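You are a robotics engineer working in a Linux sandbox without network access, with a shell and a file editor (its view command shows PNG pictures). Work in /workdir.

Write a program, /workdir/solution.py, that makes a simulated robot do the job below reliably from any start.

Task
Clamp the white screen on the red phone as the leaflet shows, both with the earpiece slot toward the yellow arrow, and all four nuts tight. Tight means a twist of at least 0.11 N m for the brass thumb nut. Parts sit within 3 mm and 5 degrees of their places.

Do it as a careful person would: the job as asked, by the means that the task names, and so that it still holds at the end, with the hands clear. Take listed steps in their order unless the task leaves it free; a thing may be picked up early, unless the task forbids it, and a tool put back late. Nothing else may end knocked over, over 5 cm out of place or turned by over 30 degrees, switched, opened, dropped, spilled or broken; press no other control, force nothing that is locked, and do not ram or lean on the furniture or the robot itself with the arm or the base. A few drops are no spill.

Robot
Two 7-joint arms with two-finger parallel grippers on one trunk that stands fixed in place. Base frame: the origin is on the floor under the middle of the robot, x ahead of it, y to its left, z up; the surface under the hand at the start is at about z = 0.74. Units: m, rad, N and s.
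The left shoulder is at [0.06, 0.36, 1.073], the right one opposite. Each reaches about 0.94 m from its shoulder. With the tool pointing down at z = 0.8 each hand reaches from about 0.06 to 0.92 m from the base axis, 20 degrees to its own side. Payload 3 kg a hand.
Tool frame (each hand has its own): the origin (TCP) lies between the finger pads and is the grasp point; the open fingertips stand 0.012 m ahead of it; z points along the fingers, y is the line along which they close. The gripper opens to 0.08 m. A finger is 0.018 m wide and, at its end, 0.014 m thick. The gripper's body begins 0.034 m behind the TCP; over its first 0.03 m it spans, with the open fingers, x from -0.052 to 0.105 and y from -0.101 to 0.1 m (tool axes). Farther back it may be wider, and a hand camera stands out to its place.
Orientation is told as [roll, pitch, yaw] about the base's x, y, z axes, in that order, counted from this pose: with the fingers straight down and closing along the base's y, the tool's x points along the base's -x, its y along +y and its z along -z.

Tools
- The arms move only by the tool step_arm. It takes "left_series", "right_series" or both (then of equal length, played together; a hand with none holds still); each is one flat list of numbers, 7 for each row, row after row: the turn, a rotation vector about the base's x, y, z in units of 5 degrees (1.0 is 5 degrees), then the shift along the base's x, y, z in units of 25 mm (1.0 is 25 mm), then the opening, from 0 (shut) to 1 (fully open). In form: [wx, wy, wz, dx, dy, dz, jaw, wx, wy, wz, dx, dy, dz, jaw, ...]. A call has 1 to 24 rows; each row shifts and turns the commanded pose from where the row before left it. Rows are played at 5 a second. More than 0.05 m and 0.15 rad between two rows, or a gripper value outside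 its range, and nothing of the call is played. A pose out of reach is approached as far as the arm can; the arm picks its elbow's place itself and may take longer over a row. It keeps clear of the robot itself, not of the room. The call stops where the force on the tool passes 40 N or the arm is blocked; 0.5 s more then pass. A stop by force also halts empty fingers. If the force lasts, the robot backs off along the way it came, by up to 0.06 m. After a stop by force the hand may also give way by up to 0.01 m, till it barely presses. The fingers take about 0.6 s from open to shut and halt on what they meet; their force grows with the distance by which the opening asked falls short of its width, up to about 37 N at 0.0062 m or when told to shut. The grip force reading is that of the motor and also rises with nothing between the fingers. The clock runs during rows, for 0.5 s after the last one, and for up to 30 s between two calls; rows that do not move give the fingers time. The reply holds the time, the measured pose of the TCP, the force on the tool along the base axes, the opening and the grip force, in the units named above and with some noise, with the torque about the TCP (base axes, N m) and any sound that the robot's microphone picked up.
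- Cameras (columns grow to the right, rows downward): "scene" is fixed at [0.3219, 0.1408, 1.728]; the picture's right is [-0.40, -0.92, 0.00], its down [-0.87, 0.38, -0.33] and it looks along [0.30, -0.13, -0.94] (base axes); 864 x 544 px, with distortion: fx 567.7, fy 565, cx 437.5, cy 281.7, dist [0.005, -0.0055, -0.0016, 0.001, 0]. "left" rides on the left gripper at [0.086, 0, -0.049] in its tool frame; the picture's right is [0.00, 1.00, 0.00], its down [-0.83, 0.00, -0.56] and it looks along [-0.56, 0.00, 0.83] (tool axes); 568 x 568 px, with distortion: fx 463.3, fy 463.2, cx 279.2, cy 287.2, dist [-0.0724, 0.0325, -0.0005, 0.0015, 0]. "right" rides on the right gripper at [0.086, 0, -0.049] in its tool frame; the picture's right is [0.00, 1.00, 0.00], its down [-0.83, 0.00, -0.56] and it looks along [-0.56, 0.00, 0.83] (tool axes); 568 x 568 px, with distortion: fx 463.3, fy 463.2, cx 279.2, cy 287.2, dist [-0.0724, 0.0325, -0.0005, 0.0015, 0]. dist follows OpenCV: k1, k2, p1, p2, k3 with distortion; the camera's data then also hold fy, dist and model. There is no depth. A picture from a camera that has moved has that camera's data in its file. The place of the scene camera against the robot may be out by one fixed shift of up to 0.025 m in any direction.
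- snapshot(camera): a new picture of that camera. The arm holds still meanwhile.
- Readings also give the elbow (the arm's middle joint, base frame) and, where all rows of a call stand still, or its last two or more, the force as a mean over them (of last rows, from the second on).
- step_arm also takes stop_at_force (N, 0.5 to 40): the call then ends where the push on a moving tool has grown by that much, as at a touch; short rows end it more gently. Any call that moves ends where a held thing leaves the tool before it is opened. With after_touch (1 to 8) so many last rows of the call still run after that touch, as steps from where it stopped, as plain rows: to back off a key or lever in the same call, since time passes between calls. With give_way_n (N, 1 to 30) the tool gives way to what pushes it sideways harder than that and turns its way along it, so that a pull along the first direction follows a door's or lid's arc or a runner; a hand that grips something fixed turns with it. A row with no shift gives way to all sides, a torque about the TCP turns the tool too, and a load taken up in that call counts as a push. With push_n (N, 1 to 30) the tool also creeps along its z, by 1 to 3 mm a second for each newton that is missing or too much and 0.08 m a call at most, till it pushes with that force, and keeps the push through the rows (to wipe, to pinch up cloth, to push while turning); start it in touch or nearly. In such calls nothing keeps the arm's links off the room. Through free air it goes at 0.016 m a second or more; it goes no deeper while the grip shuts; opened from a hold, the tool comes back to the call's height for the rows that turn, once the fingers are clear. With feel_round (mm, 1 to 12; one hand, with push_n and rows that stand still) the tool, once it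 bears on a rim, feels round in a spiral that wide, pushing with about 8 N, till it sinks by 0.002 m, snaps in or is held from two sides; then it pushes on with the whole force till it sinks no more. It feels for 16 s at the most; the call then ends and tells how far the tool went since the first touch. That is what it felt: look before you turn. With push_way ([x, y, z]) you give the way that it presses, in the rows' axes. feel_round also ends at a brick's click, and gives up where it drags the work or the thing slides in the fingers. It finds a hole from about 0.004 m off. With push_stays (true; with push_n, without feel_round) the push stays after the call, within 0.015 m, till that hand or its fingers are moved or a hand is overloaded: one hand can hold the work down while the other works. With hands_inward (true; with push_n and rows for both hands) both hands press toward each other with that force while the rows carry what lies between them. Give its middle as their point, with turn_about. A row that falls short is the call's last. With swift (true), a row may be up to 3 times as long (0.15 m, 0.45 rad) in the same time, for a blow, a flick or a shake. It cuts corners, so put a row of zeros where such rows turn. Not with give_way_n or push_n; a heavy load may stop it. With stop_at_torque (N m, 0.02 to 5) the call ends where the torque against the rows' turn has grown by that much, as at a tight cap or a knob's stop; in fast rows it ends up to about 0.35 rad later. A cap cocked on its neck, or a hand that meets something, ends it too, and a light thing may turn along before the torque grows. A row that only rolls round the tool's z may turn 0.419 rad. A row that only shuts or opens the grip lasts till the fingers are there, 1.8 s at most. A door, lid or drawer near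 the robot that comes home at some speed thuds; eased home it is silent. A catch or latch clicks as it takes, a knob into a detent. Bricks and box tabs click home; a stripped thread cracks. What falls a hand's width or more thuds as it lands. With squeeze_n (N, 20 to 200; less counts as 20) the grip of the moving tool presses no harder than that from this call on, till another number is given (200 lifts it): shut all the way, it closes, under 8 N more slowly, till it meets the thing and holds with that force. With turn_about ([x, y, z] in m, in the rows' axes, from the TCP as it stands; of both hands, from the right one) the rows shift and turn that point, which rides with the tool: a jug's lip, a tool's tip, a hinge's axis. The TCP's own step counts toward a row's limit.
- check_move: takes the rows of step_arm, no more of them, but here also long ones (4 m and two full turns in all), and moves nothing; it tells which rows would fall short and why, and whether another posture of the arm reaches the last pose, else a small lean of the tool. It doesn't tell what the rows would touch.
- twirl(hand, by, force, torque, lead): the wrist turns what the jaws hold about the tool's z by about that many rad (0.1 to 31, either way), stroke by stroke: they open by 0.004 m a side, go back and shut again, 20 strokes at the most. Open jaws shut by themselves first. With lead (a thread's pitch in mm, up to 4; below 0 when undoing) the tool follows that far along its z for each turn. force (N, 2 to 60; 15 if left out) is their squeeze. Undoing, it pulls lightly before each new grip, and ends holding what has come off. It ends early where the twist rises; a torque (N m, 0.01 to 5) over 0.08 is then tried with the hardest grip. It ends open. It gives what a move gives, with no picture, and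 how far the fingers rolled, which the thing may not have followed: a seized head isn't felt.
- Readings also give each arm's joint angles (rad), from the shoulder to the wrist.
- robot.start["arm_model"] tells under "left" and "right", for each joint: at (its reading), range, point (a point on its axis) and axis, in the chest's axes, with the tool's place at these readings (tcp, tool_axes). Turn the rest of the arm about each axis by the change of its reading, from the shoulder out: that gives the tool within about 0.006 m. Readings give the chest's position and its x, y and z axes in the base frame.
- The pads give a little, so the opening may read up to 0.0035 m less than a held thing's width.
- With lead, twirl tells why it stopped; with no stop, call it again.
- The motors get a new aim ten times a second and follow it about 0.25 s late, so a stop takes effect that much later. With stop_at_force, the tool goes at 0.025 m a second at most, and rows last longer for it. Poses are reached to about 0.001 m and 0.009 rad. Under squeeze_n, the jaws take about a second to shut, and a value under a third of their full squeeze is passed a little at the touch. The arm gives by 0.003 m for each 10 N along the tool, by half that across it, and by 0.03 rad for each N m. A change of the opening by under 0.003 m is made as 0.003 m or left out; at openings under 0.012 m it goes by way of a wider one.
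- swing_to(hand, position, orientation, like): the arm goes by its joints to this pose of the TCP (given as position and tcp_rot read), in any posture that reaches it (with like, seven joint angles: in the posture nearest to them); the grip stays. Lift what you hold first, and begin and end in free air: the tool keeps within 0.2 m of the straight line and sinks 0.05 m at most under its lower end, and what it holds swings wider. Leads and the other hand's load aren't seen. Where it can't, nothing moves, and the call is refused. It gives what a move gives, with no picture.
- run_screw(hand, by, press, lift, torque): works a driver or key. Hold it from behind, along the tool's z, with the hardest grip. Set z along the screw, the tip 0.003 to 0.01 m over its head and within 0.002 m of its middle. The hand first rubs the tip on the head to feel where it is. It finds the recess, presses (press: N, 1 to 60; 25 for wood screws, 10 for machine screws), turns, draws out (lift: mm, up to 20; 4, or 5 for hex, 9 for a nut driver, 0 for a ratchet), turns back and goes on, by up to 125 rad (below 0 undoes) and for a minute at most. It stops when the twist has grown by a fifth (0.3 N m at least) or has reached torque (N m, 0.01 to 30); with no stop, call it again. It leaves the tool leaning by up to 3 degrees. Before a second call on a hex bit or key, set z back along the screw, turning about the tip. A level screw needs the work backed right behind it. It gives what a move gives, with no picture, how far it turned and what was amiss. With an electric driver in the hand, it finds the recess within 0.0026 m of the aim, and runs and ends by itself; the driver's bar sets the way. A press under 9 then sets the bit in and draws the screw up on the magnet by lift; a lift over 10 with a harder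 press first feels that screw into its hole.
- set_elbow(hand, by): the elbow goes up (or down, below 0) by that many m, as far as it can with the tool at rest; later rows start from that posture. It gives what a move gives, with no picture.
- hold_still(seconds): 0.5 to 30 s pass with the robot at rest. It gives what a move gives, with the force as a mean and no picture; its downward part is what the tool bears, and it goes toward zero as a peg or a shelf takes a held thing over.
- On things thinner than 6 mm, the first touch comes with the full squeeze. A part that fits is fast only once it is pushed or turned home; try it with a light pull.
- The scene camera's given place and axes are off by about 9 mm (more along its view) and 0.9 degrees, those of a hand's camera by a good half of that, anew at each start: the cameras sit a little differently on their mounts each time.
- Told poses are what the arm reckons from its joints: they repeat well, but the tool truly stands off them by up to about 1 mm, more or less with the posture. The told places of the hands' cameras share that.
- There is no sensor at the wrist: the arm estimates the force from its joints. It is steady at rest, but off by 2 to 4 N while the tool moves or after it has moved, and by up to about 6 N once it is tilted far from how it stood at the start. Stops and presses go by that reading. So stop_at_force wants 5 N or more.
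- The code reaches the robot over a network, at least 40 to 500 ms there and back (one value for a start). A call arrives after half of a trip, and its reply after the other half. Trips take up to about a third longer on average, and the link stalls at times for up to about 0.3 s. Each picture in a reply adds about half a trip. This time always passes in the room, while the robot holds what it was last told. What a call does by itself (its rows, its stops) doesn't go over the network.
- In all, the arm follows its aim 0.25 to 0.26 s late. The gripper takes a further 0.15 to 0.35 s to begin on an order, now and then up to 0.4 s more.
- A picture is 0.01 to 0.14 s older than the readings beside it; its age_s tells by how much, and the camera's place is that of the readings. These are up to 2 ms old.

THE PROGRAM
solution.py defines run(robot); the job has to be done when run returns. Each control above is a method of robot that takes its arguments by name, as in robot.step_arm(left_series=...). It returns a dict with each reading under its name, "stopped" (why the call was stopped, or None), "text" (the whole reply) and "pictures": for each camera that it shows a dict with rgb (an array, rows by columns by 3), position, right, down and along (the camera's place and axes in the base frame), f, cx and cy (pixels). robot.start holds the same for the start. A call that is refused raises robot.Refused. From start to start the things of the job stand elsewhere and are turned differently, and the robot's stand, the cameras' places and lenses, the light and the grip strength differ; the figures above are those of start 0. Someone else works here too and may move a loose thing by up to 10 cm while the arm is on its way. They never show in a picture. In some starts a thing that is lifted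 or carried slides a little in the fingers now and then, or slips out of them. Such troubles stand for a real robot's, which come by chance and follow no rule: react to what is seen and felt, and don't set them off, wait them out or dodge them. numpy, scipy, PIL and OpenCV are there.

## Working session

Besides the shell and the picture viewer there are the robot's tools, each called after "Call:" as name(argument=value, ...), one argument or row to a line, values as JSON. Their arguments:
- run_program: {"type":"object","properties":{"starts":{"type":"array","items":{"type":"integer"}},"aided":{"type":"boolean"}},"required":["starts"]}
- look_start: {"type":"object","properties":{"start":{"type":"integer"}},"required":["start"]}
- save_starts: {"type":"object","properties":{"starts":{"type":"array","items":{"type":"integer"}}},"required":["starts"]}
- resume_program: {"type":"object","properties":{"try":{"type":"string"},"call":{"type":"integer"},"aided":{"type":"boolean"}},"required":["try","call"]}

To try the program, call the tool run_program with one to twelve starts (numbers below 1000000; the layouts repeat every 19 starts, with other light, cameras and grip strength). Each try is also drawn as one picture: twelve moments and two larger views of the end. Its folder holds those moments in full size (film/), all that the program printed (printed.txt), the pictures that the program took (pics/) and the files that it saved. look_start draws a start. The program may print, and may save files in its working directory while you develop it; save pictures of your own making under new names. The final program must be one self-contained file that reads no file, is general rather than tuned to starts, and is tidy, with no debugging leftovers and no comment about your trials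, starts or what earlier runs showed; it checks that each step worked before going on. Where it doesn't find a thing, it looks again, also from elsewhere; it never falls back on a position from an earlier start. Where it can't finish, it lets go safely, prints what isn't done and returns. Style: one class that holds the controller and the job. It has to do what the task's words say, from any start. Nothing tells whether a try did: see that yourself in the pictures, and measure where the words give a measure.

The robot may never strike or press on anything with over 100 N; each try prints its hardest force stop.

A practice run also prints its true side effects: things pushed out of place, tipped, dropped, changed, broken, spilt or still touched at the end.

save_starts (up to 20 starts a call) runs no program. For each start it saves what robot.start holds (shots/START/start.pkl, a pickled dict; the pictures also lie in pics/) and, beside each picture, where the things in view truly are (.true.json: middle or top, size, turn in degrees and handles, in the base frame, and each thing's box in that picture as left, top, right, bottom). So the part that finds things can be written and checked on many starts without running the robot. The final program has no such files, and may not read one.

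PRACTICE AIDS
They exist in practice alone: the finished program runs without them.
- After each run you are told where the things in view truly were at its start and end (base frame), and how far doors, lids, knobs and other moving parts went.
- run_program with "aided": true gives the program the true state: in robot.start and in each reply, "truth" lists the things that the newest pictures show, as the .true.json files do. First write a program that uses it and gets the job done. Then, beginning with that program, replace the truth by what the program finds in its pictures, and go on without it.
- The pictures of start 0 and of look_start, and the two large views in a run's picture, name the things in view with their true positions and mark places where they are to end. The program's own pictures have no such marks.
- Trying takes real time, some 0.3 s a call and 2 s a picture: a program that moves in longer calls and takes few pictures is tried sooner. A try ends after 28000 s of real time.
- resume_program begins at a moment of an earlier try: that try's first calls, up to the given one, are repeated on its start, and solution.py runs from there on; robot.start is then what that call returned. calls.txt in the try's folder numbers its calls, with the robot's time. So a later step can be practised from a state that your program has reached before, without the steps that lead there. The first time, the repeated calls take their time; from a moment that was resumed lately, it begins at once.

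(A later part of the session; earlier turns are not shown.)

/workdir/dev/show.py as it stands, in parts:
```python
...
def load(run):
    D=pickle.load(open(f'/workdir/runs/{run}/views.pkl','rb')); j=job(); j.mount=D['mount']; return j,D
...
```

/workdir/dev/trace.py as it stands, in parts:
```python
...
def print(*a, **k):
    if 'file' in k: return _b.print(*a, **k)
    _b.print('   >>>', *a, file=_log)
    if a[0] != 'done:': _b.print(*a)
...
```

```bash
cd /workdir/dev/src; cat g_plan*
```

```text
    # ----------------------------------------------------------------- planning

    def grasps(self, kind, place, plain=False):
        """Ways to take a lying part, each with the pose that the part then has in the tool.

        Where the hand has little room, its jaws may stand askew or off to one side:
        they turn and slide the part into line as they close.
        """
        size = np.array(SIZE[kind])
        on_side = kind == "bar" and abs(place[2, 1]) > abs(place[2, 2])
        across, width, height = (place[:3, 2], size[2], size[1]) if on_side else (place[:3, 1], size[1], size[2])
        base, slope = yaw_of(place), np.arcsin(across[2]) * (kind != "nut")
        skews = slides = asides = rolls = (0,)
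        pitches = (0, -0.17, 0.17, -0.33, 0.33, 0.5, 0.66)
        if kind == "nut":
            skews, asides = np.arange(24) * np.pi / 24, (0, -0.012, 0.012, -0.023, 0.023)
            pitches, depths = pitches + (-0.08, 0.08, -0.25, 0.25), (0.003, 0) if place[2, 2] > 0.95 else (0.006, 0.004)
        elif kind == "bar":
            skews, slides = np.r_[0, 0.3:1.15:0.16, -0.3:-1.15:-0.16], (0, -0.018, 0.018, -0.034, 0.034, -0.046, 0.046)
            asides, rolls = (0, -0.012, 0.012, -0.023, 0.023), {0, round(slope, 1)}
            depths = (0.0055, 0.002, -0.001) if on_side else (0.003, 0.0005, -0.002)
        else:
            slides = (0, -0.015, 0.015, -0.03, 0.03, -0.042, 0.042)
            rolls = {0, round(slope, 1), round(slope / 2, 1), -0.04, 0.04}
            depths = {max(height / 2 - 0.0015, 0.002), height / 2 - 0.001, 0.0023 - height / 2}
        if plain:
            skews, slides, asides, rolls, pitches = skews[::6 if kind == "nut" else 99], (0,), (0,), (0,), (0,)
        end, skew, slide, aside, pitch, roll, depth = np.array(
            list(product((1, -1), skews, slides, asides, pitches, rolls, depths))).T
        tools = heading(base + skew + np.pi * (end < 0), pitch, roll * end)
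        closing = tools[:, :3, 1]
        if kind == "nut":
            across = unit(closing - np.outer(closing @ place[:3, 2], place[:3, 2]))
        turn = swing(across * np.sign(dot(across, closing))[:, None], closing)
        askew = length(turn)
        point = place[:3, 3] + np.outer(slide, place[:3, 0])
        middle = point + aside[:, None] * closing
        gap = (width + 0.018 * np.sin(askew)) / np.maximum(np.cos(askew), 0.1) + 2 * np.abs(aside) + 0.014
        tilt, uneven = np.abs(tools[:, 2, :3]), np.abs(roll - slope)
        rise = tilt[:, 2] * TIP + tilt[:, 0] * 0.009 - uneven * width / 2 - depth
        tools = shifted(tools, middle + np.outer(rise, UP))
        after = pose(middle, turn) @ pose(-point) @ place
        level = abs(place[2, 2]) > 0.99 or on_side
        good = (gap < FULL_GAP + 0.005) & (height / 2 + depth > 0.0021) & (level | (aside == 0))
        good &= askew < (0.3 if kind == "nut" else 1.15 if kind == "bar" and level else 0.45)
        cost = 2 * np.abs(pitch) + 15 * np.abs(slide) + 40 * np.abs(aside) + 6 * askew + 2 * np.abs(roll) - 150 * depth
        return SimpleNamespace(tool=tools[good], hold=(np.linalg.inv(tools) @ after)[good], after=after[good],
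                               gap=np.minimum(gap[good], FULL_GAP), cost=cost[good], askew=askew[good], width=width,
                               shoved=((askew > 0.25) | (aside != 0))[good])

    def strain(self, hand, tools, gap, boxes, tips=0.0004):
        """What it costs to put a hand at each of the poses; infinite where it can't be."""
        cost = np.full(len(tools), np.inf)
        good = np.flatnonzero(self.reaches(hand, tools))
        tools, gap = tools[good], np.broadcast_to(gap, cost.shape)[good]
        if len(good):
            arm = self.posture(hand, tools)
            tip_floor, floor = self.hand_room(hand, tools, gap, boxes[:2])
            tip, rest = self.hand_room(hand, tools, gap, boxes[2:])
            tight = np.maximum(1 - rest / 0.01, 0) + np.maximum(1 - tip / 0.004, 0) + np.maximum(1 - floor / 0.005, 0)
            cost[good] = np.where((np.minimum(tip, tip_floor) > tips) & (np.minimum(rest, floor) > 0),
                                  tight + 0.1 * np.abs(arm.twist) + 0.3 * np.maximum(1 - arm.spare / 0.03, 0), np.inf)
        return cost

    def takes(self, hand, part, place, boxes, plain=False):
        """The grasps of a part that a hand can make, the best first."""
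        grasps = self.grasps(part.kind, place, plain)
        cost = grasps.cost + self.strain(hand, grasps.tool, grasps.gap, boxes) + 0.3 * (hand != self.hand)
        half = np.array(SIZE[part.kind]) / 2
        for tips, size in self.fingers(grasps.tool, grasps.width)[:2]:
            cost[room(tips, size, boxes, 0.001) < -0.0003] = np.inf
        cost[grasps.shoved & (room(grasps.after, half, boxes[2:]) < 0.001)] = np.inf
        cost[grasps.shoved & (room(grasps.after, half, boxes[:1]) < -0.002)] = np.inf
        order = [i for i in np.argsort(cost)[:300] if np.isfinite(cost[i])]
        return [SimpleNamespace(hand=hand, tool=grasps.tool[i], hold=grasps.hold[i], gap=grasps.gap[i],
                                width=grasps.width, askew=grasps.askew[i], cost=cost[i]) for i in order]

    def transfer(self, takes, goals, boxes):
        """The best pair of a grasp and a goal, or None. A goal is a pose for the part and its cost."""
        if not takes:
            return None
        hand, holds = takes[0].hand, np.array([take.hold for take in takes])
        tools = (np.array([goal.pose for goal in goals]) @ np.linalg.inv(holds)[:, None]).reshape(-1, 4, 4)
        cost = np.add.outer([take.cost for take in takes], [goal.cost for goal in goals]).ravel()
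        cost += self.strain(hand, tools, takes[0].width + 0.008, boxes, -0.001)
        yaws = self.posture(hand, np.array([take.tool for take in takes])).yaw
        cost += 0.05 * np.abs(self.posture(hand, tools).yaw - np.repeat(yaws, len(goals)))
        best = np.argmin(cost)
        if np.isinf(cost[best]):
            return None
        return SimpleNamespace(take=takes[best // len(goals)], goal=goals[best % len(goals)], cost=cost[best])

    def seat_of(self, kind, seat):
        """The pose of a part in one of its seats, in the clamp's frame."""
        half = SIZE[kind][2] / 2
        if kind == "nut":
            return pose((*STUDS[seat], STACK_TOP + SIZE["bar"][2] + half - 0.002))
        if kind == "bar":
            return pose((STUDS[seat][0], 0, STACK_TOP + half), np.pi / 2 * UP)
        return pose((0, 0, SIZE["clamp"][2] + sum(SIZE[k][2] for k in LAYERS[:LAYERS.index(kind)]) + half), self.arrow)

    def goals(self, kind, seat):
        """The poses that will do for a part in a seat; a nut may lean a little toward a far-stretched arm."""
        place = self.seat_of(kind, seat)
        ways = 12 if kind == "nut" else 1 if kind in FRONT_MARK else 2
        return [SimpleNamespace(pose=place @ pose(turn=(lean, 0, 0)) @ pose(turn=2 * np.pi * way / ways * UP),
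                                cost=30 * lean, seat=seat)
                for way in range(ways) for lean in (0, 0.015, 0.03, 0.05)[:4 if kind == "nut" else 1]]

    def in_base(self, goals):
        return [SimpleNamespace(pose=self.clamp @ goal.pose, cost=goal.cost, local=goal) for goal in goals]

    def direct(self, part, place, seat, boxes, plain=False):
        """The best way to take a part from a place straight to its seat, or None."""
        plans = []
        for hand in SIDE:
            takes = [take for take in self.takes(hand, part, place, boxes, plain) if take.askew < 0.06
                     and (take.hold[2, 2] < -0.998 and abs(take.hold[0, 3]) < 0.001 if part.kind == "nut"
                          else abs(take.hold[2, 2]) > 0.8)]
            plans.append(self.transfer(takes[:40], self.in_base(self.goals(part.kind, seat)), boxes))
        return min(filter(None, plans), key=lambda plan: plan.cost, default=None)

    def free_spots(self, part, boxes):
        """Level poses on the bare bench with room around them, in the clamp's frame, the handiest first."""
        half = np.array(SIZE[part.kind]) / 2
        x, y, yaw = np.array(list(product(np.arange(-0.3, 0.31, 0.025), np.arange(-0.31, 0.11, 0.02),
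                                          np.arange(1 if part.kind == "nut" else 4) * np.pi / 4))).T
        spots = pose(np.stack([x, y, 0 * x], -1), np.outer(yaw, UP))
        corners = np.array([(a, b, 0, 1) for a, b in product(*[(-h - 0.018, h + 0.018) for h in half[:2]])])
        floor = self.floor_height(np.einsum("nij,cj->nci", spots, corners))
        spots[:, 2, 3] = floor[:, 0] + half[2]
        clear = room(self.clamp @ spots, half, boxes[2:], 0.04)
        cost = (length(spots[:, :2, 3] - part.pose[:2, 3]) + length(spots[:, :2, 3]) - 4 * clear
                + 0.03 * (yaw % (np.pi / 2) > 0.1))
        good = (np.ptp(floor, axis=1) == 0) & (clear > 0.024)
        return spots[good][np.argsort(cost[good])]

    def releases(self, kind, spot, tilted):
        """Poses in which to let go of a part at a spot. One that lies tilted may be left to tip the last bit."""
        if kind == "nut":
            turns = [(way * np.pi / 6, (0, tilt, 0)) for way in range(12)
                     for tilt in (0, 0.2, 0.4, 0.55, 1.6, 1.85, 2.1) if tilt == 0 or tilt < tilted - 0.3]
        else:
            turns = [(way * np.pi, (tilt, 0, 0)) for way in (0, 1)
                     for tilt in (0, 1.1, -1.1, 1.17, -1.17, 1.25, -1.25)[:7 if kind == "bar" else 1]]
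        goals = []
        drops = (0, 0.004, 0.008, 0.011) if kind == "nut" and tilted > 0.3 else (0, 0.003)
        for (way, turn), drop in product(turns, drops):
            place = spot @ pose(turn=way * UP) @ pose(turn=turn)
            low = carried(place, self.outlines[kind][:, 0])[:, 2].min()
            place[2, 3] += spot[2, 3] - SIZE[kind][2] / 2 - low + drop
            cost = 4 * length(np.array(turn)) + (200 if kind == "nut" else 600) * drop
            goals.append(SimpleNamespace(pose=place, cost=cost, seat=None))
        return goals

    def detour(self, part, seat, boxes):
        """A way to put a part down at a spot from where it can go straight to its seat, or None."""
        place = self.clamp @ part.pose
        tilted = angle_between(place[:3, 2], UP)
        takes = [self.takes(hand, part, place, boxes)[:60] for hand in SIDE]
        if not any(takes):
            return None
        later = boxes + self.assembly()
        for spot in self.free_spots(part, boxes)[:400]:
            if length(spot[:2, 3] - part.pose[:2, 3]) < 0.03 and tilted < 0.3:
                continue
            if not any(self.takes(hand, part, self.clamp @ spot, later, True) for hand in self.placers(part.kind, seat)):
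                continue
            goals = self.in_base(self.releases(part.kind, spot, tilted))
            plans = [self.transfer(some, goals, boxes) for some in takes]
            if any(plans) and self.direct(part, self.clamp @ spot, seat, boxes, True):
                return min(filter(None, plans), key=lambda plan: plan.cost)
        return None

    def slide_way(self, part, boxes):
        """A way to draw a part along, under the finger tips, to where it lies flat and can be gripped."""
        place, half = self.clamp @ part.pose, np.array(SIZE[part.kind]) / 2
        yaw, slide, pitch = np.array(list(product(np.arange(4) * np.pi / 2, np.linspace(-0.6, 0.6, 5) * half[0],
                                                  (0, -0.08, 0.08, -0.15, 0.15)))).T
        slide = slide * (part.kind != "nut")
        tools = heading(yaw_of(place) + yaw, pitch)
        tops = carried(place, np.outer(slide, (1, 0, 0))) + UP * (np.abs(place[2, 1:3]) @ np.minimum(half[1:], 0.014))
        tools = shifted(tools, tops) @ pose(np.outer(0.007 * np.sign(pitch), (1, 0, 0)) - TIP * UP)
        jammed = min(room(place[None], half, boxes[2:])[0], 0.002) - 0.001
        options = []
        for distance, turn in product(np.arange(0.04, 0.22, 0.04), np.arange(8) * np.pi / 4):
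            line = pose(turn=(yaw_of(place) + turn) * UP)[:3, 0]
            ways = np.outer(np.linspace(0, distance, int(distance / 0.005)), line)
            track = pose(ways) @ place
            if room(track, half, boxes[2:]).min() < jammed or room(track, half, boxes[:2]).min() < -0.003:
                continue
            end = pose(track[-1, :3, 3], yaw_of(place) * UP)
            corners = carried(np.linalg.inv(self.clamp) @ end, list(product(*zip(-half, half))))
            end[2, 3] = self.clamp[2, 3] + self.floor_height(corners).max() + half[2]
            if room(end[None], half, boxes[2:])[0] < 0.004:
                continue
            if not any(take.cost < 2.5 for hand in SIDE for take in self.takes(hand, part, end, boxes)[:1]):
                continue
            for hand in SIDE:
                steps = [*ways[::3], ways[-1], end[:3, 3] - place[:3, 3]]
                cost = np.max([self.strain(hand, shifted(tools, way), 0.004, boxes, -0.001) for way in steps], 0)
                cost += (4 * np.abs(pitch) - 10 * slide * np.cos(turn) + 10 * distance + 0.5 * abs(np.sin(turn))
                         + 20 * np.abs(slide * np.sin(turn)) + 0.3 * (hand != self.hand))
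                if np.isfinite(cost.min()):
                    options.append(SimpleNamespace(hand=hand, tool=tools[np.argmin(cost)], way=ways[-1], cost=cost.min()))
            if len(options) > 6:
                break
        return min(options, key=lambda option: option.cost, default=None)

    def placers(self, kind, seat):
        """The hands that come near enough to a seat."""
        tool = shifted(heading(0.0), (self.clamp @ self.seat_of(kind, seat))[:3, 3] + TIP * UP)
        return [hand for hand in SIDE if self.posture(hand, tool).spare > -0.008]

    def assembly(self):
        """The room that the finished job takes up over the clamp."""
        return [block((x - 0.012, x + 0.012, -0.054, 0.054, 0, 0.067), self.clamp) for x, _ in STUDS[:2]]
```

```bash
cd /workdir/dev/src; cat h_job*; cat ../trace.py ../build.py
```

```text
    # ------------------------------------------------------------------ handling

    def lower(self, goal, beyond=0.0015, step=0.002):
        """Go down to a pose until something is met; returns how far above the pose the tool ended."""
        self.move(shifted(goal, -beyond * UP), step=step, stop_at_force=6)
        return self.tool()[2, 3] - goal[2, 3]

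    def rise(self, by=0.0):
        """Straight up, to the height at which the fingers pass over the clamp or by that much."""
        self.aim[self.hand] = tool = self.tool()
        self.free_move(shifted(tool, UP * max(by, 0 if by else self.clamp[2, 3] + 0.09 - tool[2, 3])))

    def pick(self, part, take):
        """Check from above that the part is still there, then take it."""
        self.use(take.hand)
        kind, planned = part.kind, self.clamp @ part.pose
        self.gap[self.hand] = take.gap
        self.travel(shifted(take.tool, 0.075 * UP))
        leeway = np.abs(np.array([(0.005, 0.005, 0.05), (0.003, 0.003, 0.0003)]) @ planned[:3, :3]).ravel() + 1e-4
        place, support = self.fit(kind, planned, [self.picture()], leeway, (0.003, 0.002, 0.001, 0.001), self.screens(part))
        part.measured = False
        if support < LIKELY:
            raise RuntimeError(f"the {kind} is no longer where it was")
        turn = 0 if kind == "nut" else turn_of(place @ np.linalg.inv(planned))[2]
        change = pose((*place[:2, 3], 0), turn * UP) @ pose((*-planned[:2, 3], 0))
        part.pose = np.linalg.inv(self.clamp) @ change @ planned
        tool = change @ take.tool
        self.free_move(shifted(tool, 0.022 * UP))
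        grazes = self.hand_room(self.hand, shifted(tool, -0.0015 * UP)[None], take.gap, self.obstacles(part))[0][0] < 0
        height = self.lower(tool, 0.003 * grazes, 0.003)
        if height > 0.003:
            raise RuntimeError(f"the fingers met something beside the {kind}")
        if self.state["stopped"]:
            tool[2, 3] += height + 0.0004
        self.settle(tool)
        hold = np.linalg.inv(self.tool()) @ tool @ take.hold
        self.set_gap(0, squeeze_n=20 if kind in GENTLE else 200)
        gap = self.reading("finger_gap")
        if not take.width * np.cos(take.askew) - 0.0045 < gap < (take.gap - 0.005 if take.askew > 0.3 else take.width + 0.002):
            raise RuntimeError(f"the fingers did not close on the {kind}")
        hold[1, 3] = take.hold[1, 3]
        self.held, part.hold, part.seat = part, hold, None
        self.rise(0.012)

    def check_hold(self):
        """See how the held part lies in the fingers, in case it has slid."""
        part, view = self.held, self.picture()
        leeway = np.abs(np.array([(0.004, 0.08, 0.004), (0.004, 0.0007, 0.002)]) @ part.hold[:3, :3]).ravel()
        fits = []
        for pitch, slide in product((0, -0.12, 0.12, -0.3, 0.3), (0, -0.004, 0.004, -0.009, 0.009)):
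            guess = view.tool @ pose((slide, 0, 0), (0, pitch, 0)) @ part.hold
            fits.append(self.fit(part.kind, guess, [view], leeway, (0.003, 0.002, 0.001, 0.0006), []))
            if fits[0][1] > SURE + 0.1:
                break
        place, support = max(fits, key=lambda fit: fit[1])
        if support > LIKELY:
            change = np.linalg.inv(view.tool) @ place
            pitch = turn_of(change @ np.linalg.inv(part.hold))[1]
            part.hold = (pose((change[0, 3], part.hold[1, 3], change[2, 3]), (0, pitch, 0))
                         @ pose(turn=turn_of(part.hold)))

    def tool_for(self, goal):
        return self.clamp @ goal.pose @ np.linalg.inv(self.held.hold)

    def let_go(self, place):
        """Open the fingers a little and rise; the part is then at the place.

        Jaws that lean to one side first move off that way, which tips a leaning part over.
        """
        part, self.held = self.held, None
        part.pose, part.measured = place, False
        self.aim[self.hand] = tool = self.tool()
        self.set_gap(self.reading("finger_gap") + 0.011)
        if abs(tool[2, 1]) > 0.25:
            self.move(shifted(tool, -0.022 * np.sign(tool[2, 1]) * unit(tool[:3, 1] * (1, 1, 0))), step=0.004)
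        self.move(shifted(self.aim[self.hand], 0.012 * UP), step=0.004)
        self.rise()

    def put_down(self, goal):
        """Lay the held part on the bench."""
        self.travel(shifted(self.tool_for(goal), 0.04 * UP))
        self.check_hold()
        tool = self.tool_for(goal)
        if np.isinf(self.strain(self.hand, tool[None], self.reading("finger_gap"), self.obstacles(), -0.002)[0]):
            tool = shifted(self.aim[self.hand], -0.04 * UP)
        self.free_move(shifted(tool, 0.02 * UP))
        self.lower(tool, 0.001, 0.003)
        self.let_go(np.linalg.inv(self.clamp) @ self.tool() @ self.held.hold)

    def slide(self, part, plan):
        """Press lightly on a part and draw it along the bench."""
        self.use(plan.hand)
        self.gap[self.hand] = 0.004
        self.travel(shifted(plan.tool, 0.015 * UP))
        self.lower(plan.tool, 0.012)
        part.measured = False
        start = self.aim[self.hand]
        self.move(shifted(start, plan.way), step=0.006, push_n=6)
        part.pose = np.linalg.inv(self.clamp) @ shifted(self.clamp @ part.pose, (self.tool() - start)[:3, 3] * (1, 1, 0))
        self.rise()

    def sink(self, tool, slack):
        """Lower the held part onto studs, feeling round for them if it catches; True if it came near the pose."""
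        if self.lower(tool, 0.001) > slack:
            self.play(np.array([self.aim[self.hand]] * 3), push_n=6, feel_round=3)
        return self.tool()[2, 3] - tool[2, 3] < slack

    def lay_in(self, goal):
        """Put the held layer between the guides, or the held bar over its studs.

        Where a layer catches, the end that was pushed up shows which way to go; else the ways are tried in turn.
        """
        part = self.held
        underside = goal.pose[2, 3] - SIZE[part.kind][2] / 2
        catch = max((STUD_TOP if part.kind == "bar" else GUIDE_TOP) - underside, 0)
        self.carry(shifted(self.tool_for(goal), (STUD_TOP + 0.01 - underside) * UP))
        self.check_hold()
        drift = 0.0
        for along, aside in ((0, 0), (0, 1), (0, -1), (1, 0), (-1, 0), (0, 2), (0, -2), (2, 0), (-2, 0)):
            tool = self.tool_for(goal)
            tool = shifted(tool, tool[:3, :3] @ (drift + 0.0007 * along, 0.0007 * aside, 0) * (1, 1, 0))
            if np.isinf(self.strain(self.hand, tool[None], self.reading("finger_gap") + 0.008,
                                    self.obstacles(), -0.004)[0]):
                raise RuntimeError(f"the {part.kind} has slid too far in the fingers")
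            self.free_move(shifted(tool, (catch + 0.004) * UP))
            self.settle(shifted(tool, (catch + 0.004) * UP))
            if self.sink(tool, 0.008) if part.kind == "bar" else self.lower(tool) < np.clip(0.4 * catch, 0.002, 0.004):
                self.let_go(goal.pose)
                part.seat = goal.seat
                return
            before = part.hold
            self.free_move(shifted(tool, (catch + 0.01) * UP))
            self.check_hold()
            tipped = turn_of(part.hold @ np.linalg.inv(before))[1]
            drift = np.clip(drift - 0.0007 * np.sign(tipped) * (abs(tipped) > 0.012), -0.0015, 0.0015)
        raise RuntimeError(f"the {part.kind} does not go into its seat")

    def twirl(self, by, torque):
        """Turn the nut between the fingers; returns how far they rolled and whether the twist rose."""
        self.state = self.robot.twirl(hand=self.hand, by=by, force=15, torque=torque, lead=LEAD)
        self.aim[self.hand], self.gap[self.hand] = self.tool(), float(self.reading("finger_gap"))
        return float(self.state.get("fingers rolled", 0)), "twist" in (self.state["stopped"] or "")

    def screw_on(self, goal):
        """Set the held nut on its stud and run it down until it bears."""
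        nut = self.held
        entry = THREAD_START - (goal.pose[2, 3] - SIZE["nut"][2] / 2)
        self.carry(shifted(self.tool_for(goal), (entry + 0.015) * UP))
        self.check_hold()
        if abs(nut.hold[0, 3]) > 0.0025 or nut.hold[2, 2] > -0.996:
            raise RuntimeError("the nut has slid in the fingers")
        nut.hold = pose(nut.hold[:3, 3], swing(nut.hold[:3, 2], -UP)) @ pose(turn=turn_of(nut.hold))
        tool = shifted(self.tool_for(goal), entry * UP)
        self.free_move(shifted(tool, 0.009 * UP))
        self.settle(shifted(tool, 0.009 * UP))
        if not self.sink(tool, 0.0023):
            raise RuntimeError("the nut does not find its stud")
        self.aim[self.hand] = self.tool()
        self.held, nut.pose, nut.seat = None, goal.pose, goal.seat
        self.run_down(nut)

    def run_down(self, nut):
        """Twirl the nut between the fingers until it bears, keeping the hand over its stud and level with it."""
        lowest = (self.clamp @ self.seat_of("nut", nut.seat))[:3, 3] + NUT_HOLD * UP
        height, total = self.tool()[2, 3] - lowest[2], 0.0
        while total < 50:
            turned, bears = self.twirl(22 if total else 3, SNUG)
            if bears:
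                break
            total += max(turned, 3)
            off = lowest + UP * max(height - total / (2 * np.pi) * LEAD / 1000, 0) - self.tool()[:3, 3]
            if length(off) > 0.001:
                self.settle(shifted(self.tool(), off))
        self.rise()

    def reach_round(self, nut):
        """Put the open fingers round a nut that is on its stud."""
        hold = pose(NUT_HOLD * UP) @ DOWN
        goals = self.in_base(self.goals("nut", nut.seat))
        plans = [self.transfer([SimpleNamespace(hand=hand, tool=self.aim[hand], hold=hold, width=SIZE["nut"][0],
                                                cost=0.3 * (hand != self.hand))], goals, self.obstacles(nut))
                 for hand in SIDE]
        if not any(plans):
            raise LookupError("neither hand gets at a nut on its stud")
        plan = min(filter(None, plans), key=lambda plan: plan.cost)
        self.use(plan.take.hand)
        place = plan.goal.local.pose
        tool = self.clamp @ shifted(place, UP * (nut.pose[2, 3] - place[2, 3])) @ np.linalg.inv(hold)
        self.gap[self.hand] = SIZE["nut"][0] + 0.012
        self.travel(shifted(tool, 0.025 * UP))
        if self.lower(tool, 0, 0.004) > 0.003:
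            raise RuntimeError("the fingers met something beside a nut")
        self.settle(tool)

    @staticmethod
    def matches(kind, place, seat):
        """Whether a measured pose is that of a seat."""
        error = np.linalg.inv(seat) @ place
        turn = angle_between(error[:3, 2], UP) if kind == "nut" else length(turn_of(error))
        return length(error[:3, 3]) < 0.0028 and turn < 0.08

    def settled_in(self, part, seat):
        """Whether a measured part lies in a seat; if so it is noted as being there."""
        for goal in self.goals(part.kind, seat):
            if self.matches(part.kind, part.pose, goal.pose):
                part.pose, part.seat = goal.pose, seat
                return True
        return False

    def seated(self, part):
        """Whether the cameras show a part in its seat; if not, its pose is measured anew."""
        seat = self.clamp @ part.pose
        boxes = self.leaflet_boxes() + self.clamp_boxes()
        place, support = self.fit(part.kind, seat, [self.picture()], (0.005, 0.005, 0.02, 0.001, 0.001, 0.001),
                                  (0.002, 0.001, 0.001), boxes)
        if support > SURE and self.matches(part.kind, place, seat):
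            return True
        return self.look(part) and self.settled_in(part, part.seat)

    def run_further(self, nut):
        """Run down a nut that is on its stud but still too high; False if it isn't there."""
        seat = self.seat_of("nut", nut.seat)
        for _ in range(3):
            if not nut.measured or length(nut.pose[:2, 3] - seat[:2, 3]) > 0.004:
                return False
            self.reach_round(nut)
            self.run_down(nut)
            nut.pose = seat
            if self.seated(nut):
                return True
        raise LookupError("a nut does not run down its stud")

    def put_aside(self):
        """Lay the held part down at the handiest free spot."""
        part, boxes = self.held, self.obstacles()
        take = SimpleNamespace(hand=self.hand, tool=self.tool(), hold=part.hold, cost=0, width=self.reading("finger_gap"))
        for spot in self.free_spots(part, boxes)[:200]:
            plan = self.transfer([take], self.in_base(self.releases(part.kind, spot, np.pi)), boxes)
            if plan:
                return self.put_down(plan.goal.local)
        raise LookupError(f"there is no room to put the {part.kind} down")

    def recover(self):
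        """After a mishap: get the hand up and empty, and find what has fallen."""
        for _ in range(4):
            try:
                if self.held:
                    self.rise()
                    self.put_aside()
                elif self.hand:
                    self.aim[self.hand] = self.tool()
                    self.set_gap(max(self.gap[self.hand], self.reading("finger_gap") + 0.011))
                    self.rise()
                if self.dropped:
                    self.rise(0.04)
                    self.measure(self.dropped)
                    self.dropped = None
                return
            except RuntimeError as mishap:
                print(mishap)
        raise LookupError("the hand does not come free")

    # ------------------------------------------------------------------- the job

    def loose(self, kind=None):
        return [part for part in self.parts if part.seat is None and kind in (None, part.kind)]

    def measure(self, part):
        if not part.measured and (part.pose is None or not self.look(part)):
            self.search(part)

    def plan(self, part, seat):
        boxes = self.obstacles(part)
        return self.direct(part, self.clamp @ part.pose, seat, boxes) or self.detour(part, seat, boxes)

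    def carry_out(self, part, plan):
        self.pick(part, plan.take)
        goal = plan.goal.local
        if goal.seat is None:
            self.put_down(goal)
        elif part.kind == "nut":
            self.screw_on(goal)
        else:
            self.lay_in(goal)

    def choose(self, kind, seat):
        """The loose part of a kind that is easiest to bring to a seat, and the hand to look at it with."""
        options = []
        for part in self.loose(kind):
            if part.pose is None:
                self.search(part)
            place, boxes = self.clamp @ part.pose, self.obstacles(part)
            plan = self.direct(part, place, seat, boxes)
            takes = [take for hand in SIDE for take in self.takes(hand, part, place, boxes)[:1]]
            take = plan.take if plan else min(takes, key=lambda take: take.cost, default=None)
            cost = plan.cost - 0.5 * part.measured if plan else 20 + take.cost if take else 100
            cost -= 200 * np.all(np.abs(part.pose[:2, 3]) < np.array(SIZE["clamp"][:2]) / 2)
            options.append((cost, part, take.hand if take else self.hand))
        return min(options, key=lambda option: option[0])[1:]

    def make_room(self, part):
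        """Where a part can't be taken as it lies: slide it clear, or put a loose neighbour aside."""
        plan = self.slide_way(part, self.obstacles(part))
        if plan:
            return self.slide(part, plan)
        others = [other for other in self.loose() if other is not part and other.pose is not None]
        for other in sorted(others, key=lambda other: length(other.pose[:2, 3] - part.pose[:2, 3]))[:2]:
            if length(other.pose[:2, 3] - part.pose[:2, 3]) < 0.14:
                self.measure(other)
                plan = self.detour(other, 0, self.obstacles(other) + [self.part_box(part, 0.03)])
                if plan:
                    return self.carry_out(other, plan)
        raise LookupError(f"the hands can't get at the {part.kind}")

    def install(self, kind, seat):
        """Bring a part of a kind to a seat, by way of a better place if need be, and check it."""
        for _ in range(ATTEMPTS):
            try:
                part, hand = self.choose(kind, seat)
                if hand:
                    self.use(hand)
                self.measure(part)
                if kind != "nut" and self.settled_in(part, seat):
                    return
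                plan = self.plan(part, seat)
                if plan is None:
                    self.make_room(part)
                    continue
                self.carry_out(part, plan)
                if part.seat is None:
                    continue
                if self.seated(part) or kind == "nut" and self.run_further(part):
                    return
                part.seat = None
                print(f"the {kind} is not in its seat")
            except RuntimeError as mishap:
                print(mishap)
                self.recover()
        raise LookupError(f"the {kind} could not be fitted")

    def free_the_nuts(self):
        """Move any nut that the hands would no longer get at once the clamp is full."""
        for nut in self.loose("nut"):
            for _ in range(3):
                later = self.obstacles(nut) + self.assembly()
                takes = [take for hand in SIDE for take in self.takes(hand, nut, self.clamp @ nut.pose, later)]
                if takes and min(take.cost for take in takes) < 2.0:
                    break
                try:
                    self.measure(nut)
                    plan = self.detour(nut, 0, self.obstacles(nut))
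                    if plan is None:
                        break
                    self.carry_out(nut, plan)
                except RuntimeError as mishap:
                    print(mishap)
                    self.recover()

    def twist(self, nut, torque):
        """Turn a seated nut on; True if the twist rose to the torque."""
        try:
            self.reach_round(nut)
            reached = self.twirl(8, torque)[1]
            self.rise()
            return reached
        except RuntimeError as mishap:
            print(mishap)
            self.recover()
            return False

    def tighten(self):
        """Tighten the nuts crosswise, twice round, in case one has eased another. A weak grip gets a lower aim."""
        for nut in 2 * sorted((part for part in self.parts if part.kind == "nut"), key=lambda nut: nut.seat):
            if not any(self.twist(nut, torque) for torque in TIGHT):
                raise LookupError(f"nut no. {nut.seat + 1} does not come tight")

    def run(self):
        steps = [("finding the clamp and the parts", self.survey), ("freeing the nuts", self.free_the_nuts)]
        steps += [(f"fitting the {kind}" + f" no. {seat + 1}" * (count > 1), partial(self.install, kind, seat))
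                  for kind, count in COUNT.items() for seat in range(count)]
        steps.append(("tightening the nuts", self.tighten))
        try:
            while steps:
                steps[0][1]()
                print("done:", steps.pop(0)[0])
        except (LookupError, RuntimeError, self.robot.Refused) as trouble:
            print(f"stopped, since {trouble}; not done: " + ", ".join(name for name, _ in steps))
        self.finish()

    def finish(self):
        """Leave the hands empty and clear."""
        try:
            if self.held:
                self.recover()
            if self.hand:
                self.park(self.hand)
        except (LookupError, RuntimeError, self.robot.Refused) as trouble:
            print(f"not done: clearing the hands, since {trouble}")


def run(robot):
    ScreenClampJob(robot).run()


# ---- development tracing (not part of the final program)
import pickle as _pk, time as _tm, traceback as _tb
np.set_printoptions(precision=4, suppress=True, linewidth=200)
_log = open('trace.txt', 'w', buffering=1); _depth = [0]; _shots = []
def _P(j, T, local=True):
    if T is None: return 'None'
    L = np.linalg.inv(j.clamp) @ T if local and j.clamp is not None else T
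    return f"{np.round(L[:3,3]*1000,1).tolist()} yaw{np.degrees(np.arctan2(L[1,0],L[0,0])):.1f} " + (f"z{np.round(L[:3,2],2).tolist()}" if abs(L[2,2]) < .9998 else '')
def _say(j, *a): print(f"{j.state['t']:7.1f}", '  ' * _depth[0], *a, file=_log)
def _st(j):
    h = j.hand
    return '' if not h else f"{h} tool {_P(j, j.tool())} gap {j.state[h+'_finger_gap']} F{j.state[h+'_ft_force']} {(j.state.get('stopped') or '').replace('the force on the tool changed by as much as was asked', 'TOUCH').replace('the twist at the wrist rose to the torque asked for', 'TWIST').split('; the commanded')[0].split('hand): ')[-1]}"
def _wrap(name, pre=None, post=None):
    f = getattr(ScreenClampJob, name)
    def g(j, *a, **k):
        if pre: _say(j, name, pre(j, *a, **k))
        _depth[0] += 1
        try: r = f(j, *a, **k)
        except Exception as e:
            _depth[0] -= 1; _say(j, name, 'RAISED', repr(e), _st(j)); raise
        _depth[0] -= 1
        if post: _say(j, name, '->', post(j, r, *a, **k))
        return r
    setattr(ScreenClampJob, name, g)
_wrap('calibrate', None, lambda j, r, h: f"{h} {_P(j, j.clamp, False)} lens {np.round(j.lens[h][:3,3]*1000,1)}")
_wrap('survey', None, lambda j, r: ''.join(f"\n            {p.kind} {_P(j, p.pose, False)}" for p in j.parts))
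_wrap('install', lambda j, k, s: f'======== {k} {s}')
_wrap('locate', None, lambda j, r, p, v: f"{p.kind} {_P(j, r[0])} sup {r[1]:.2f} pics {[x.number for x in v]}" + _true(j, p.kind, r[0]))
_wrap('feel_height', None, lambda j, r: f"{j.clamp[2,3]*1000:.1f} {len(r)}")
_wrap('search', lambda j, p: p.kind)
_wrap('make_room', lambda j, p: p.kind)
_wrap('slide', lambda j, p, plan: f"{plan.way}", lambda j, r, *a: _st(j))
_wrap('carry_out', lambda j, p, plan: f"{p.kind} {plan.take.hand} cost {plan.cost:.2f} take {_P(j, plan.take.tool)} gap {plan.take.gap:.3f} skew {plan.take.askew:.2f} goal {_P(j, plan.goal.local.pose, False)} seat {plan.goal.local.seat}")
_wrap('pick', None, lambda j, r, p, t: _st(j) + ' hold ' + _P(j, p.hold, False))
_wrap('check_hold', None, lambda j, r: _P(j, j.held.hold, False))
_wrap('lower', None, lambda j, r, *a, **k: f"{r*1000:.1f} " + _st(j))
_wrap('twirl', None, lambda j, r, *a: f"{a} {r} strokes {j.state.get('strokes')} j7 {j.reading('joint angles')[6]} " + _st(j))
_wrap('let_go', lambda j, p: _P(j, j.tool() @ j.held.hold))
_wrap('seated', None, lambda j, r, p: f"{r} {p.kind}")
_wrap('recover', lambda j: _st(j))
_wrap('set_gap', None, lambda j, r, g, **k: f"{g:.3f}: gap {j.reading('finger_gap')} force {j.reading('finger_force')}")
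def _fit(j, kind, guess, views, leeway, reaches, boxes, *a):
    r = _fit0(j, kind, guess, views, leeway, reaches, boxes, *a)
    import sys
    who = sys._getframe(1).f_code.co_name
    if who in ('pick', 'seated', 'check_hold'):
        d = np.linalg.inv(guess) @ r[0]
        if who != 'check_hold' or r[1] > _best[0]: _say(j, 'fit', who, kind, f"moved {np.round(d[:3,3]*1000,1)} {np.round(np.degrees(turn_of(d)),1)} sup {r[1]:.2f} pic {views[0].number}")
        _best[0] = max(_best[0], r[1])
        _shots.append(dict(who=who, kind=kind, guess=guess, place=r[0], sup=r[1], number=views[0].number))
    return r
_fit0 = ScreenClampJob.fit; ScreenClampJob.fit = _fit; _best = [0]; _views = []
def _picture(j, camera=None):
    v = _picture0(j, camera); v.number = len(_views); _best[0] = 0
    _views.append(dict(camera=v.camera, shot={**v.shot, 'rgb': cv2.imencode('.jpg', v.shot['rgb'], [1, 96])[1]}, gap=j.state.get(v.camera + '_finger_gap', .08), t=j.state['t'], clamp=j.clamp, lens=dict(j.lens),
                       parts=[dict(vars(p)) for p in j.parts], rests=list(j.rests), truth=_truth[0]))
    return v
_picture0 = ScreenClampJob.picture; ScreenClampJob.picture = _picture
_rng = np.random.default_rng(int(__import__('re').search(r'start(\d+)', __import__('os').getcwd() + ' start0').group(1)) + SEED); _drop = [None]; _truth = [[]]
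def _pick(j, part, take):
    _drop[0] = None; _pick0(j, part, take)
    part.drops = getattr(part, 'drops', 0)
    if _rng.random() < DROP / (1 + part.drops) ** 2: _drop[0] = j.state['t'] + _rng.uniform(.3, 6.5)
_pick0 = ScreenClampJob.pick; ScreenClampJob.pick = _pick
class _Opener:
    def __init__(s, robot, jaw): s.robot, s.jaw = robot, jaw
    def step_arm(s, **k):
        (name, rows), = k.items(); rows = list(rows)
        rows[-1] = rows[-8] = s.jaw
        return s.robot.step_arm(**{name: rows})
def _play(j, tools, **o):
    if j.held and _drop[0] is not None and not o and j.gap[j.hand] == 0:
        k = max(int((_drop[0] - j.state['t']) / .2), 0)
        if k < min(len(tools), 22):
            _drop[0] = None; part, robot = j.held, j.robot; part.drops += 1
            rows = np.concatenate([tools, tools[-1:], tools[-1:]])[:k + 2]
            j.robot, j.held = _Opener(robot, min((j.reading('finger_gap') + .014) / .08, 1)), None
            _play0(j, rows); j.robot, j.held = robot, part
            _say(j, 'DROPPED', part.kind, _st(j)); j.lose_held()
    r = _play0(j, tools, **o)
    if r and 'stop_at_force' not in o: _say(j, 'PLAY', o, r, _st(j))
    return r
_play0 = ScreenClampJob.play; ScreenClampJob.play = _play
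import builtins as _b
def print(*a, **k):
    if 'file' in k: return _b.print(*a, **k)
    _b.print('   >>>', *a, file=_log)
    if a[0] != 'done:': _b.print(*a)
_NAMES = {'green rubber pad':'green pad','red phone body':'phone','white phone screen':'screen','orange rubber pad':'orange pad','aluminium pressure plate':'plate','black clamp bar':'bar','brass thumb nut':'nut'}
def _true(j, kind, T):
    c = [t for t in _truth[0] if _NAMES.get(t['name']) == kind]
    if not c: return ''
    t = min(c, key=lambda t: length(np.array(t['centre']) - T[:3, 3]))
    return f" TRUE {np.round(carried(np.linalg.inv(j.clamp), t['centre'])*1000).astype(int).tolist()} yaw{t['yaw']} tilt{t['tilt']}"
class _Spy:
    def __init__(s, robot): s._r = robot
    def __getattr__(s, n): return getattr(s._r, n)
    def snapshot(s, **k):
        r = s._r.snapshot(**k); t = r.get('truth') or []
        _truth[0] = t.get('things', []) if isinstance(t, dict) else t
        return r
if FAST:
    def _run_down(j, nut): j.twirl(3, SNUG); j.rise(); nut.pose = shifted(nut.pose, .005 * UP)
    _seated0 = ScreenClampJob.seated; _install0 = ScreenClampJob.install
    def _install(j, kind, seat):
        try: _install0(j, kind, seat)
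        except LookupError as e:
            if kind != 'nut': raise
            print('GAVE UP', e); j.dropped = None
            for p in j.loose('nut'):
                if p.pose is None or getattr(p, 'drops', 0): j.parts.remove(p); break
    ScreenClampJob.run_down = _run_down; ScreenClampJob.tighten = lambda j: None; ScreenClampJob.install = _install
    ScreenClampJob.seated = lambda j, p: p.kind == 'nut' or _seated0(j, p)
def _twist(j, nut, torque):
    if _truth[0]: j.picture()
    before = _true(j, 'nut', j.clamp @ nut.pose); r = _twist0(j, nut, torque)
    if _truth[0]: j.picture(); _say(j, 'nut before', before, 'after', _true(j, 'nut', j.clamp @ nut.pose))
    return r
_twist0 = ScreenClampJob.twist; ScreenClampJob.twist = _twist
def run(robot):
    j = ScreenClampJob(_Spy(robot))
    try: j.run()
    except Exception: _tb.print_exc(file=_log); raise
    finally:
        _pk.dump(dict(views=_views, fits=_shots, mount=j.mount), open('views.pkl', 'wb'))
        _b.print('end t', j.state['t'], 'cpu', round(_tm.process_time()))
import sys,os
d='/workdir/dev/src/'
s=''.join(open(d+f).read() for f in sorted(os.listdir(d),key=lambda f:f.replace('_','0')) if f.endswith('.py'))
o=dict(DROP=0,FAST=0,SEED=0); o.update(a.split('=') for a in sys.argv[1:] if '=' in a)
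if 'plain' not in sys.argv: s+='\n'+''.join(f'{k} = {v}\n' for k,v in o.items())+open('/workdir/dev/trace.py').read()
compile(s,'solution.py','exec'); open('/workdir/solution.py','w').write(s); print(len(s.splitlines()),'lines',o)
```

```bash
cd /workdir/runs; for s in 1 13; do echo "=== $s"; ls 015_start$s | head -20; cat 015_start$s/printed.txt | tail -25; done; wc -l 015_start*/trace.txt
```

```text
=== 1
calls.txt
film
film.png
pics
printed.txt
solution.py
trace.txt
views.pkl
the green pad slipped out
the phone slipped out
the screen slipped out
the orange pad slipped out
the plate slipped out
the plate slipped out
the bar slipped out
the bar slipped out
the nut slipped out
the nut slipped out
the nut slipped out
the nut slipped out
the nut slipped out
the nut slipped out
the nut is no longer where it was
GAVE UP the hands can't get at the nut
end t 1456.2 cpu 325
=== 13
calls.txt
film
film.png
pics
printed.txt
solution.py
trace.txt
views.pkl
    ~~~~~~~~~~~~~~^^^^^^
  File "solution.py", line 1568, in g
    try: r = f(j, *a, **k)
             ~^^^^^^^^^^^^
  File "solution.py", line 1455, in make_room
    raise LookupError(f"the hands can't get at the {part.kind}")
LookupError: the hands can't get at the nut

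During handling of the above exception, another exception occurred:

Traceback (most recent call last):
  File "solution.py", line 1672, in run
    try: j.run()
         ~~~~~^^
  File "solution.py", line 1526, in run
    steps[0][1]()
    ~~~~~~~~~~~^^
  File "solution.py", line 1661, in _install
    if p.pose is None or getattr(p, 'drops', 0): j.parts.remove(p); break
                                                 ~~~~~~~~~~~~~~^^^
ValueError: The truth value of an array with more than one element is ambiguous. Use a.any() or a.all()
   410 015_start1/trace.txt
   205 015_start11/trace.txt
   264 015_start12/trace.txt
   405 015_start13/trace.txt
   266 015_start14/trace.txt
   304 015_start16/trace.txt
   187 015_start18/trace.txt
   361 015_start2/trace.txt
   304 015_start3/trace.txt
   258 015_start5/trace.txt
   307 015_start7/trace.txt
   374 015_start8/trace.txt
  3645 total
```

```bash
cd /workdir; cat dev/show.py; python3 - <<'E'
import pickle,numpy as np
for s in (1,13,12,14,16,3,5,8,11,18,7,2):
    D=pickle.load(open(f'runs/015_start{s}/views.pkl','rb'))
    last=None;out=[]
    for n,v in enumerate(D['views']):
        c=[t for t in v['truth'] if 'clamp' in t['name'] and 'bar' not in t['name']]
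        if not c: continue
        c=c[0]; p=(*np.round(np.array(c['centre'][:2])*1000,1),c['yaw'])
        if last is None or max(abs(np.array(p)-last))>0.25: out.append(f"pic{n} t{v['t']:.0f} {[float(x) for x in p]}"); last=np.array(p)
    print(s,' | '.join(out))
E
```

```text
exec(open('/workdir/dev/off.py').read())
def load(run):
    D=pickle.load(open(f'/workdir/runs/{run}/views.pkl','rb')); j=job(); j.mount=D['mount']; return j,D
def get(j,D,n):
    d=dict(D['views'][n]); d['shot']={**d['shot'],'rgb':cv2.imdecode(d['shot']['rgb'],1)}; j.lens=dict(d['lens']); j.clamp=d['clamp']; j.parts=[SimpleNamespace(**p) for p in d['parts']]; j.rests=d.get('rests',[])
    return view(j,d)
def full(j,v,kind=None,T=None,T2=None,boxes=[]):
    im=v.shot['rgb'][:,:,::-1].copy()
    for P,col in ((T2,(255,0,0)),(T,(0,0,255))):
        if P is None: continue
        f=j.edges(v,kind,P,.001,boxes); u,w=j.pixels(v,f.points)
        for a,b,k in zip(u,w,f.weight): cv2.circle(im,(int(round(a*8)),int(round(b*8))),9,col if k>0 else (0,255,255),-1,cv2.LINE_AA,3)
    return im
if __name__=='__main__':
    j,D=load(sys.argv[1]); ims=[]
    for n in map(int,sys.argv[2:]):
        v=get(j,D,n); F=[f for f in D['fits'] if f['number']==n]; f=max(F,key=lambda f:f['sup']) if F else None
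        im=full(j,v,f['kind'],f['place']) if f else full(j,v)
        cv2.putText(im,f"{n} {f['who']+' %.2f'%f['sup'] if f else ''}",(5,20),0,.7,(255,255,0),2); ims.append(im)
    mont(ims,'/workdir/dev/m1.png',min(len(ims),3),1 if len(ims)<4 else .8)
1 pic1 t10 [769.0, 150.0, -90.0] | pic117 t1154 [768.0, 150.0, -90.0] | pic126 t1253 [765.0, 149.0, -91.0] | pic130 t1282 [763.0, 149.0, -92.0]
13 pic1 t11 [669.0, 50.0, -90.0] | pic101 t1030 [670.0, 50.0, -89.0] | pic105 t1066 [671.0, 51.0, -89.0] | pic109 t1105 [673.0, 52.0, -88.0] | pic121 t1221 [673.0, 52.0, -87.0]
12 pic1 t14 [669.0, -50.0, -90.0] | pic93 t900 [670.0, -51.0, -91.0]
14 pic1 t12 [669.0, 50.0, -90.0] | pic69 t584 [668.0, 49.0, -89.0]
16 pic1 t11 [669.0, 50.0, -90.0]
3 pic1 t14 [669.0, 100.0, -90.0]
5 pic1 t14 [719.0, 0.0, -90.0] | pic58 t530 [720.0, 0.0, -90.0]
8 pic1 t13 [669.0, -50.0, -90.0] | pic113 t1107 [668.0, -50.0, -90.0]
11 pic1 t12 [669.0, 0.0, -90.0]
18 pic1 t13 [769.0, 100.0, -90.0]
7 pic1 t13 [669.0, 0.0, -90.0]
2 pic1 t13 [669.0, 50.0, -90.0]
```

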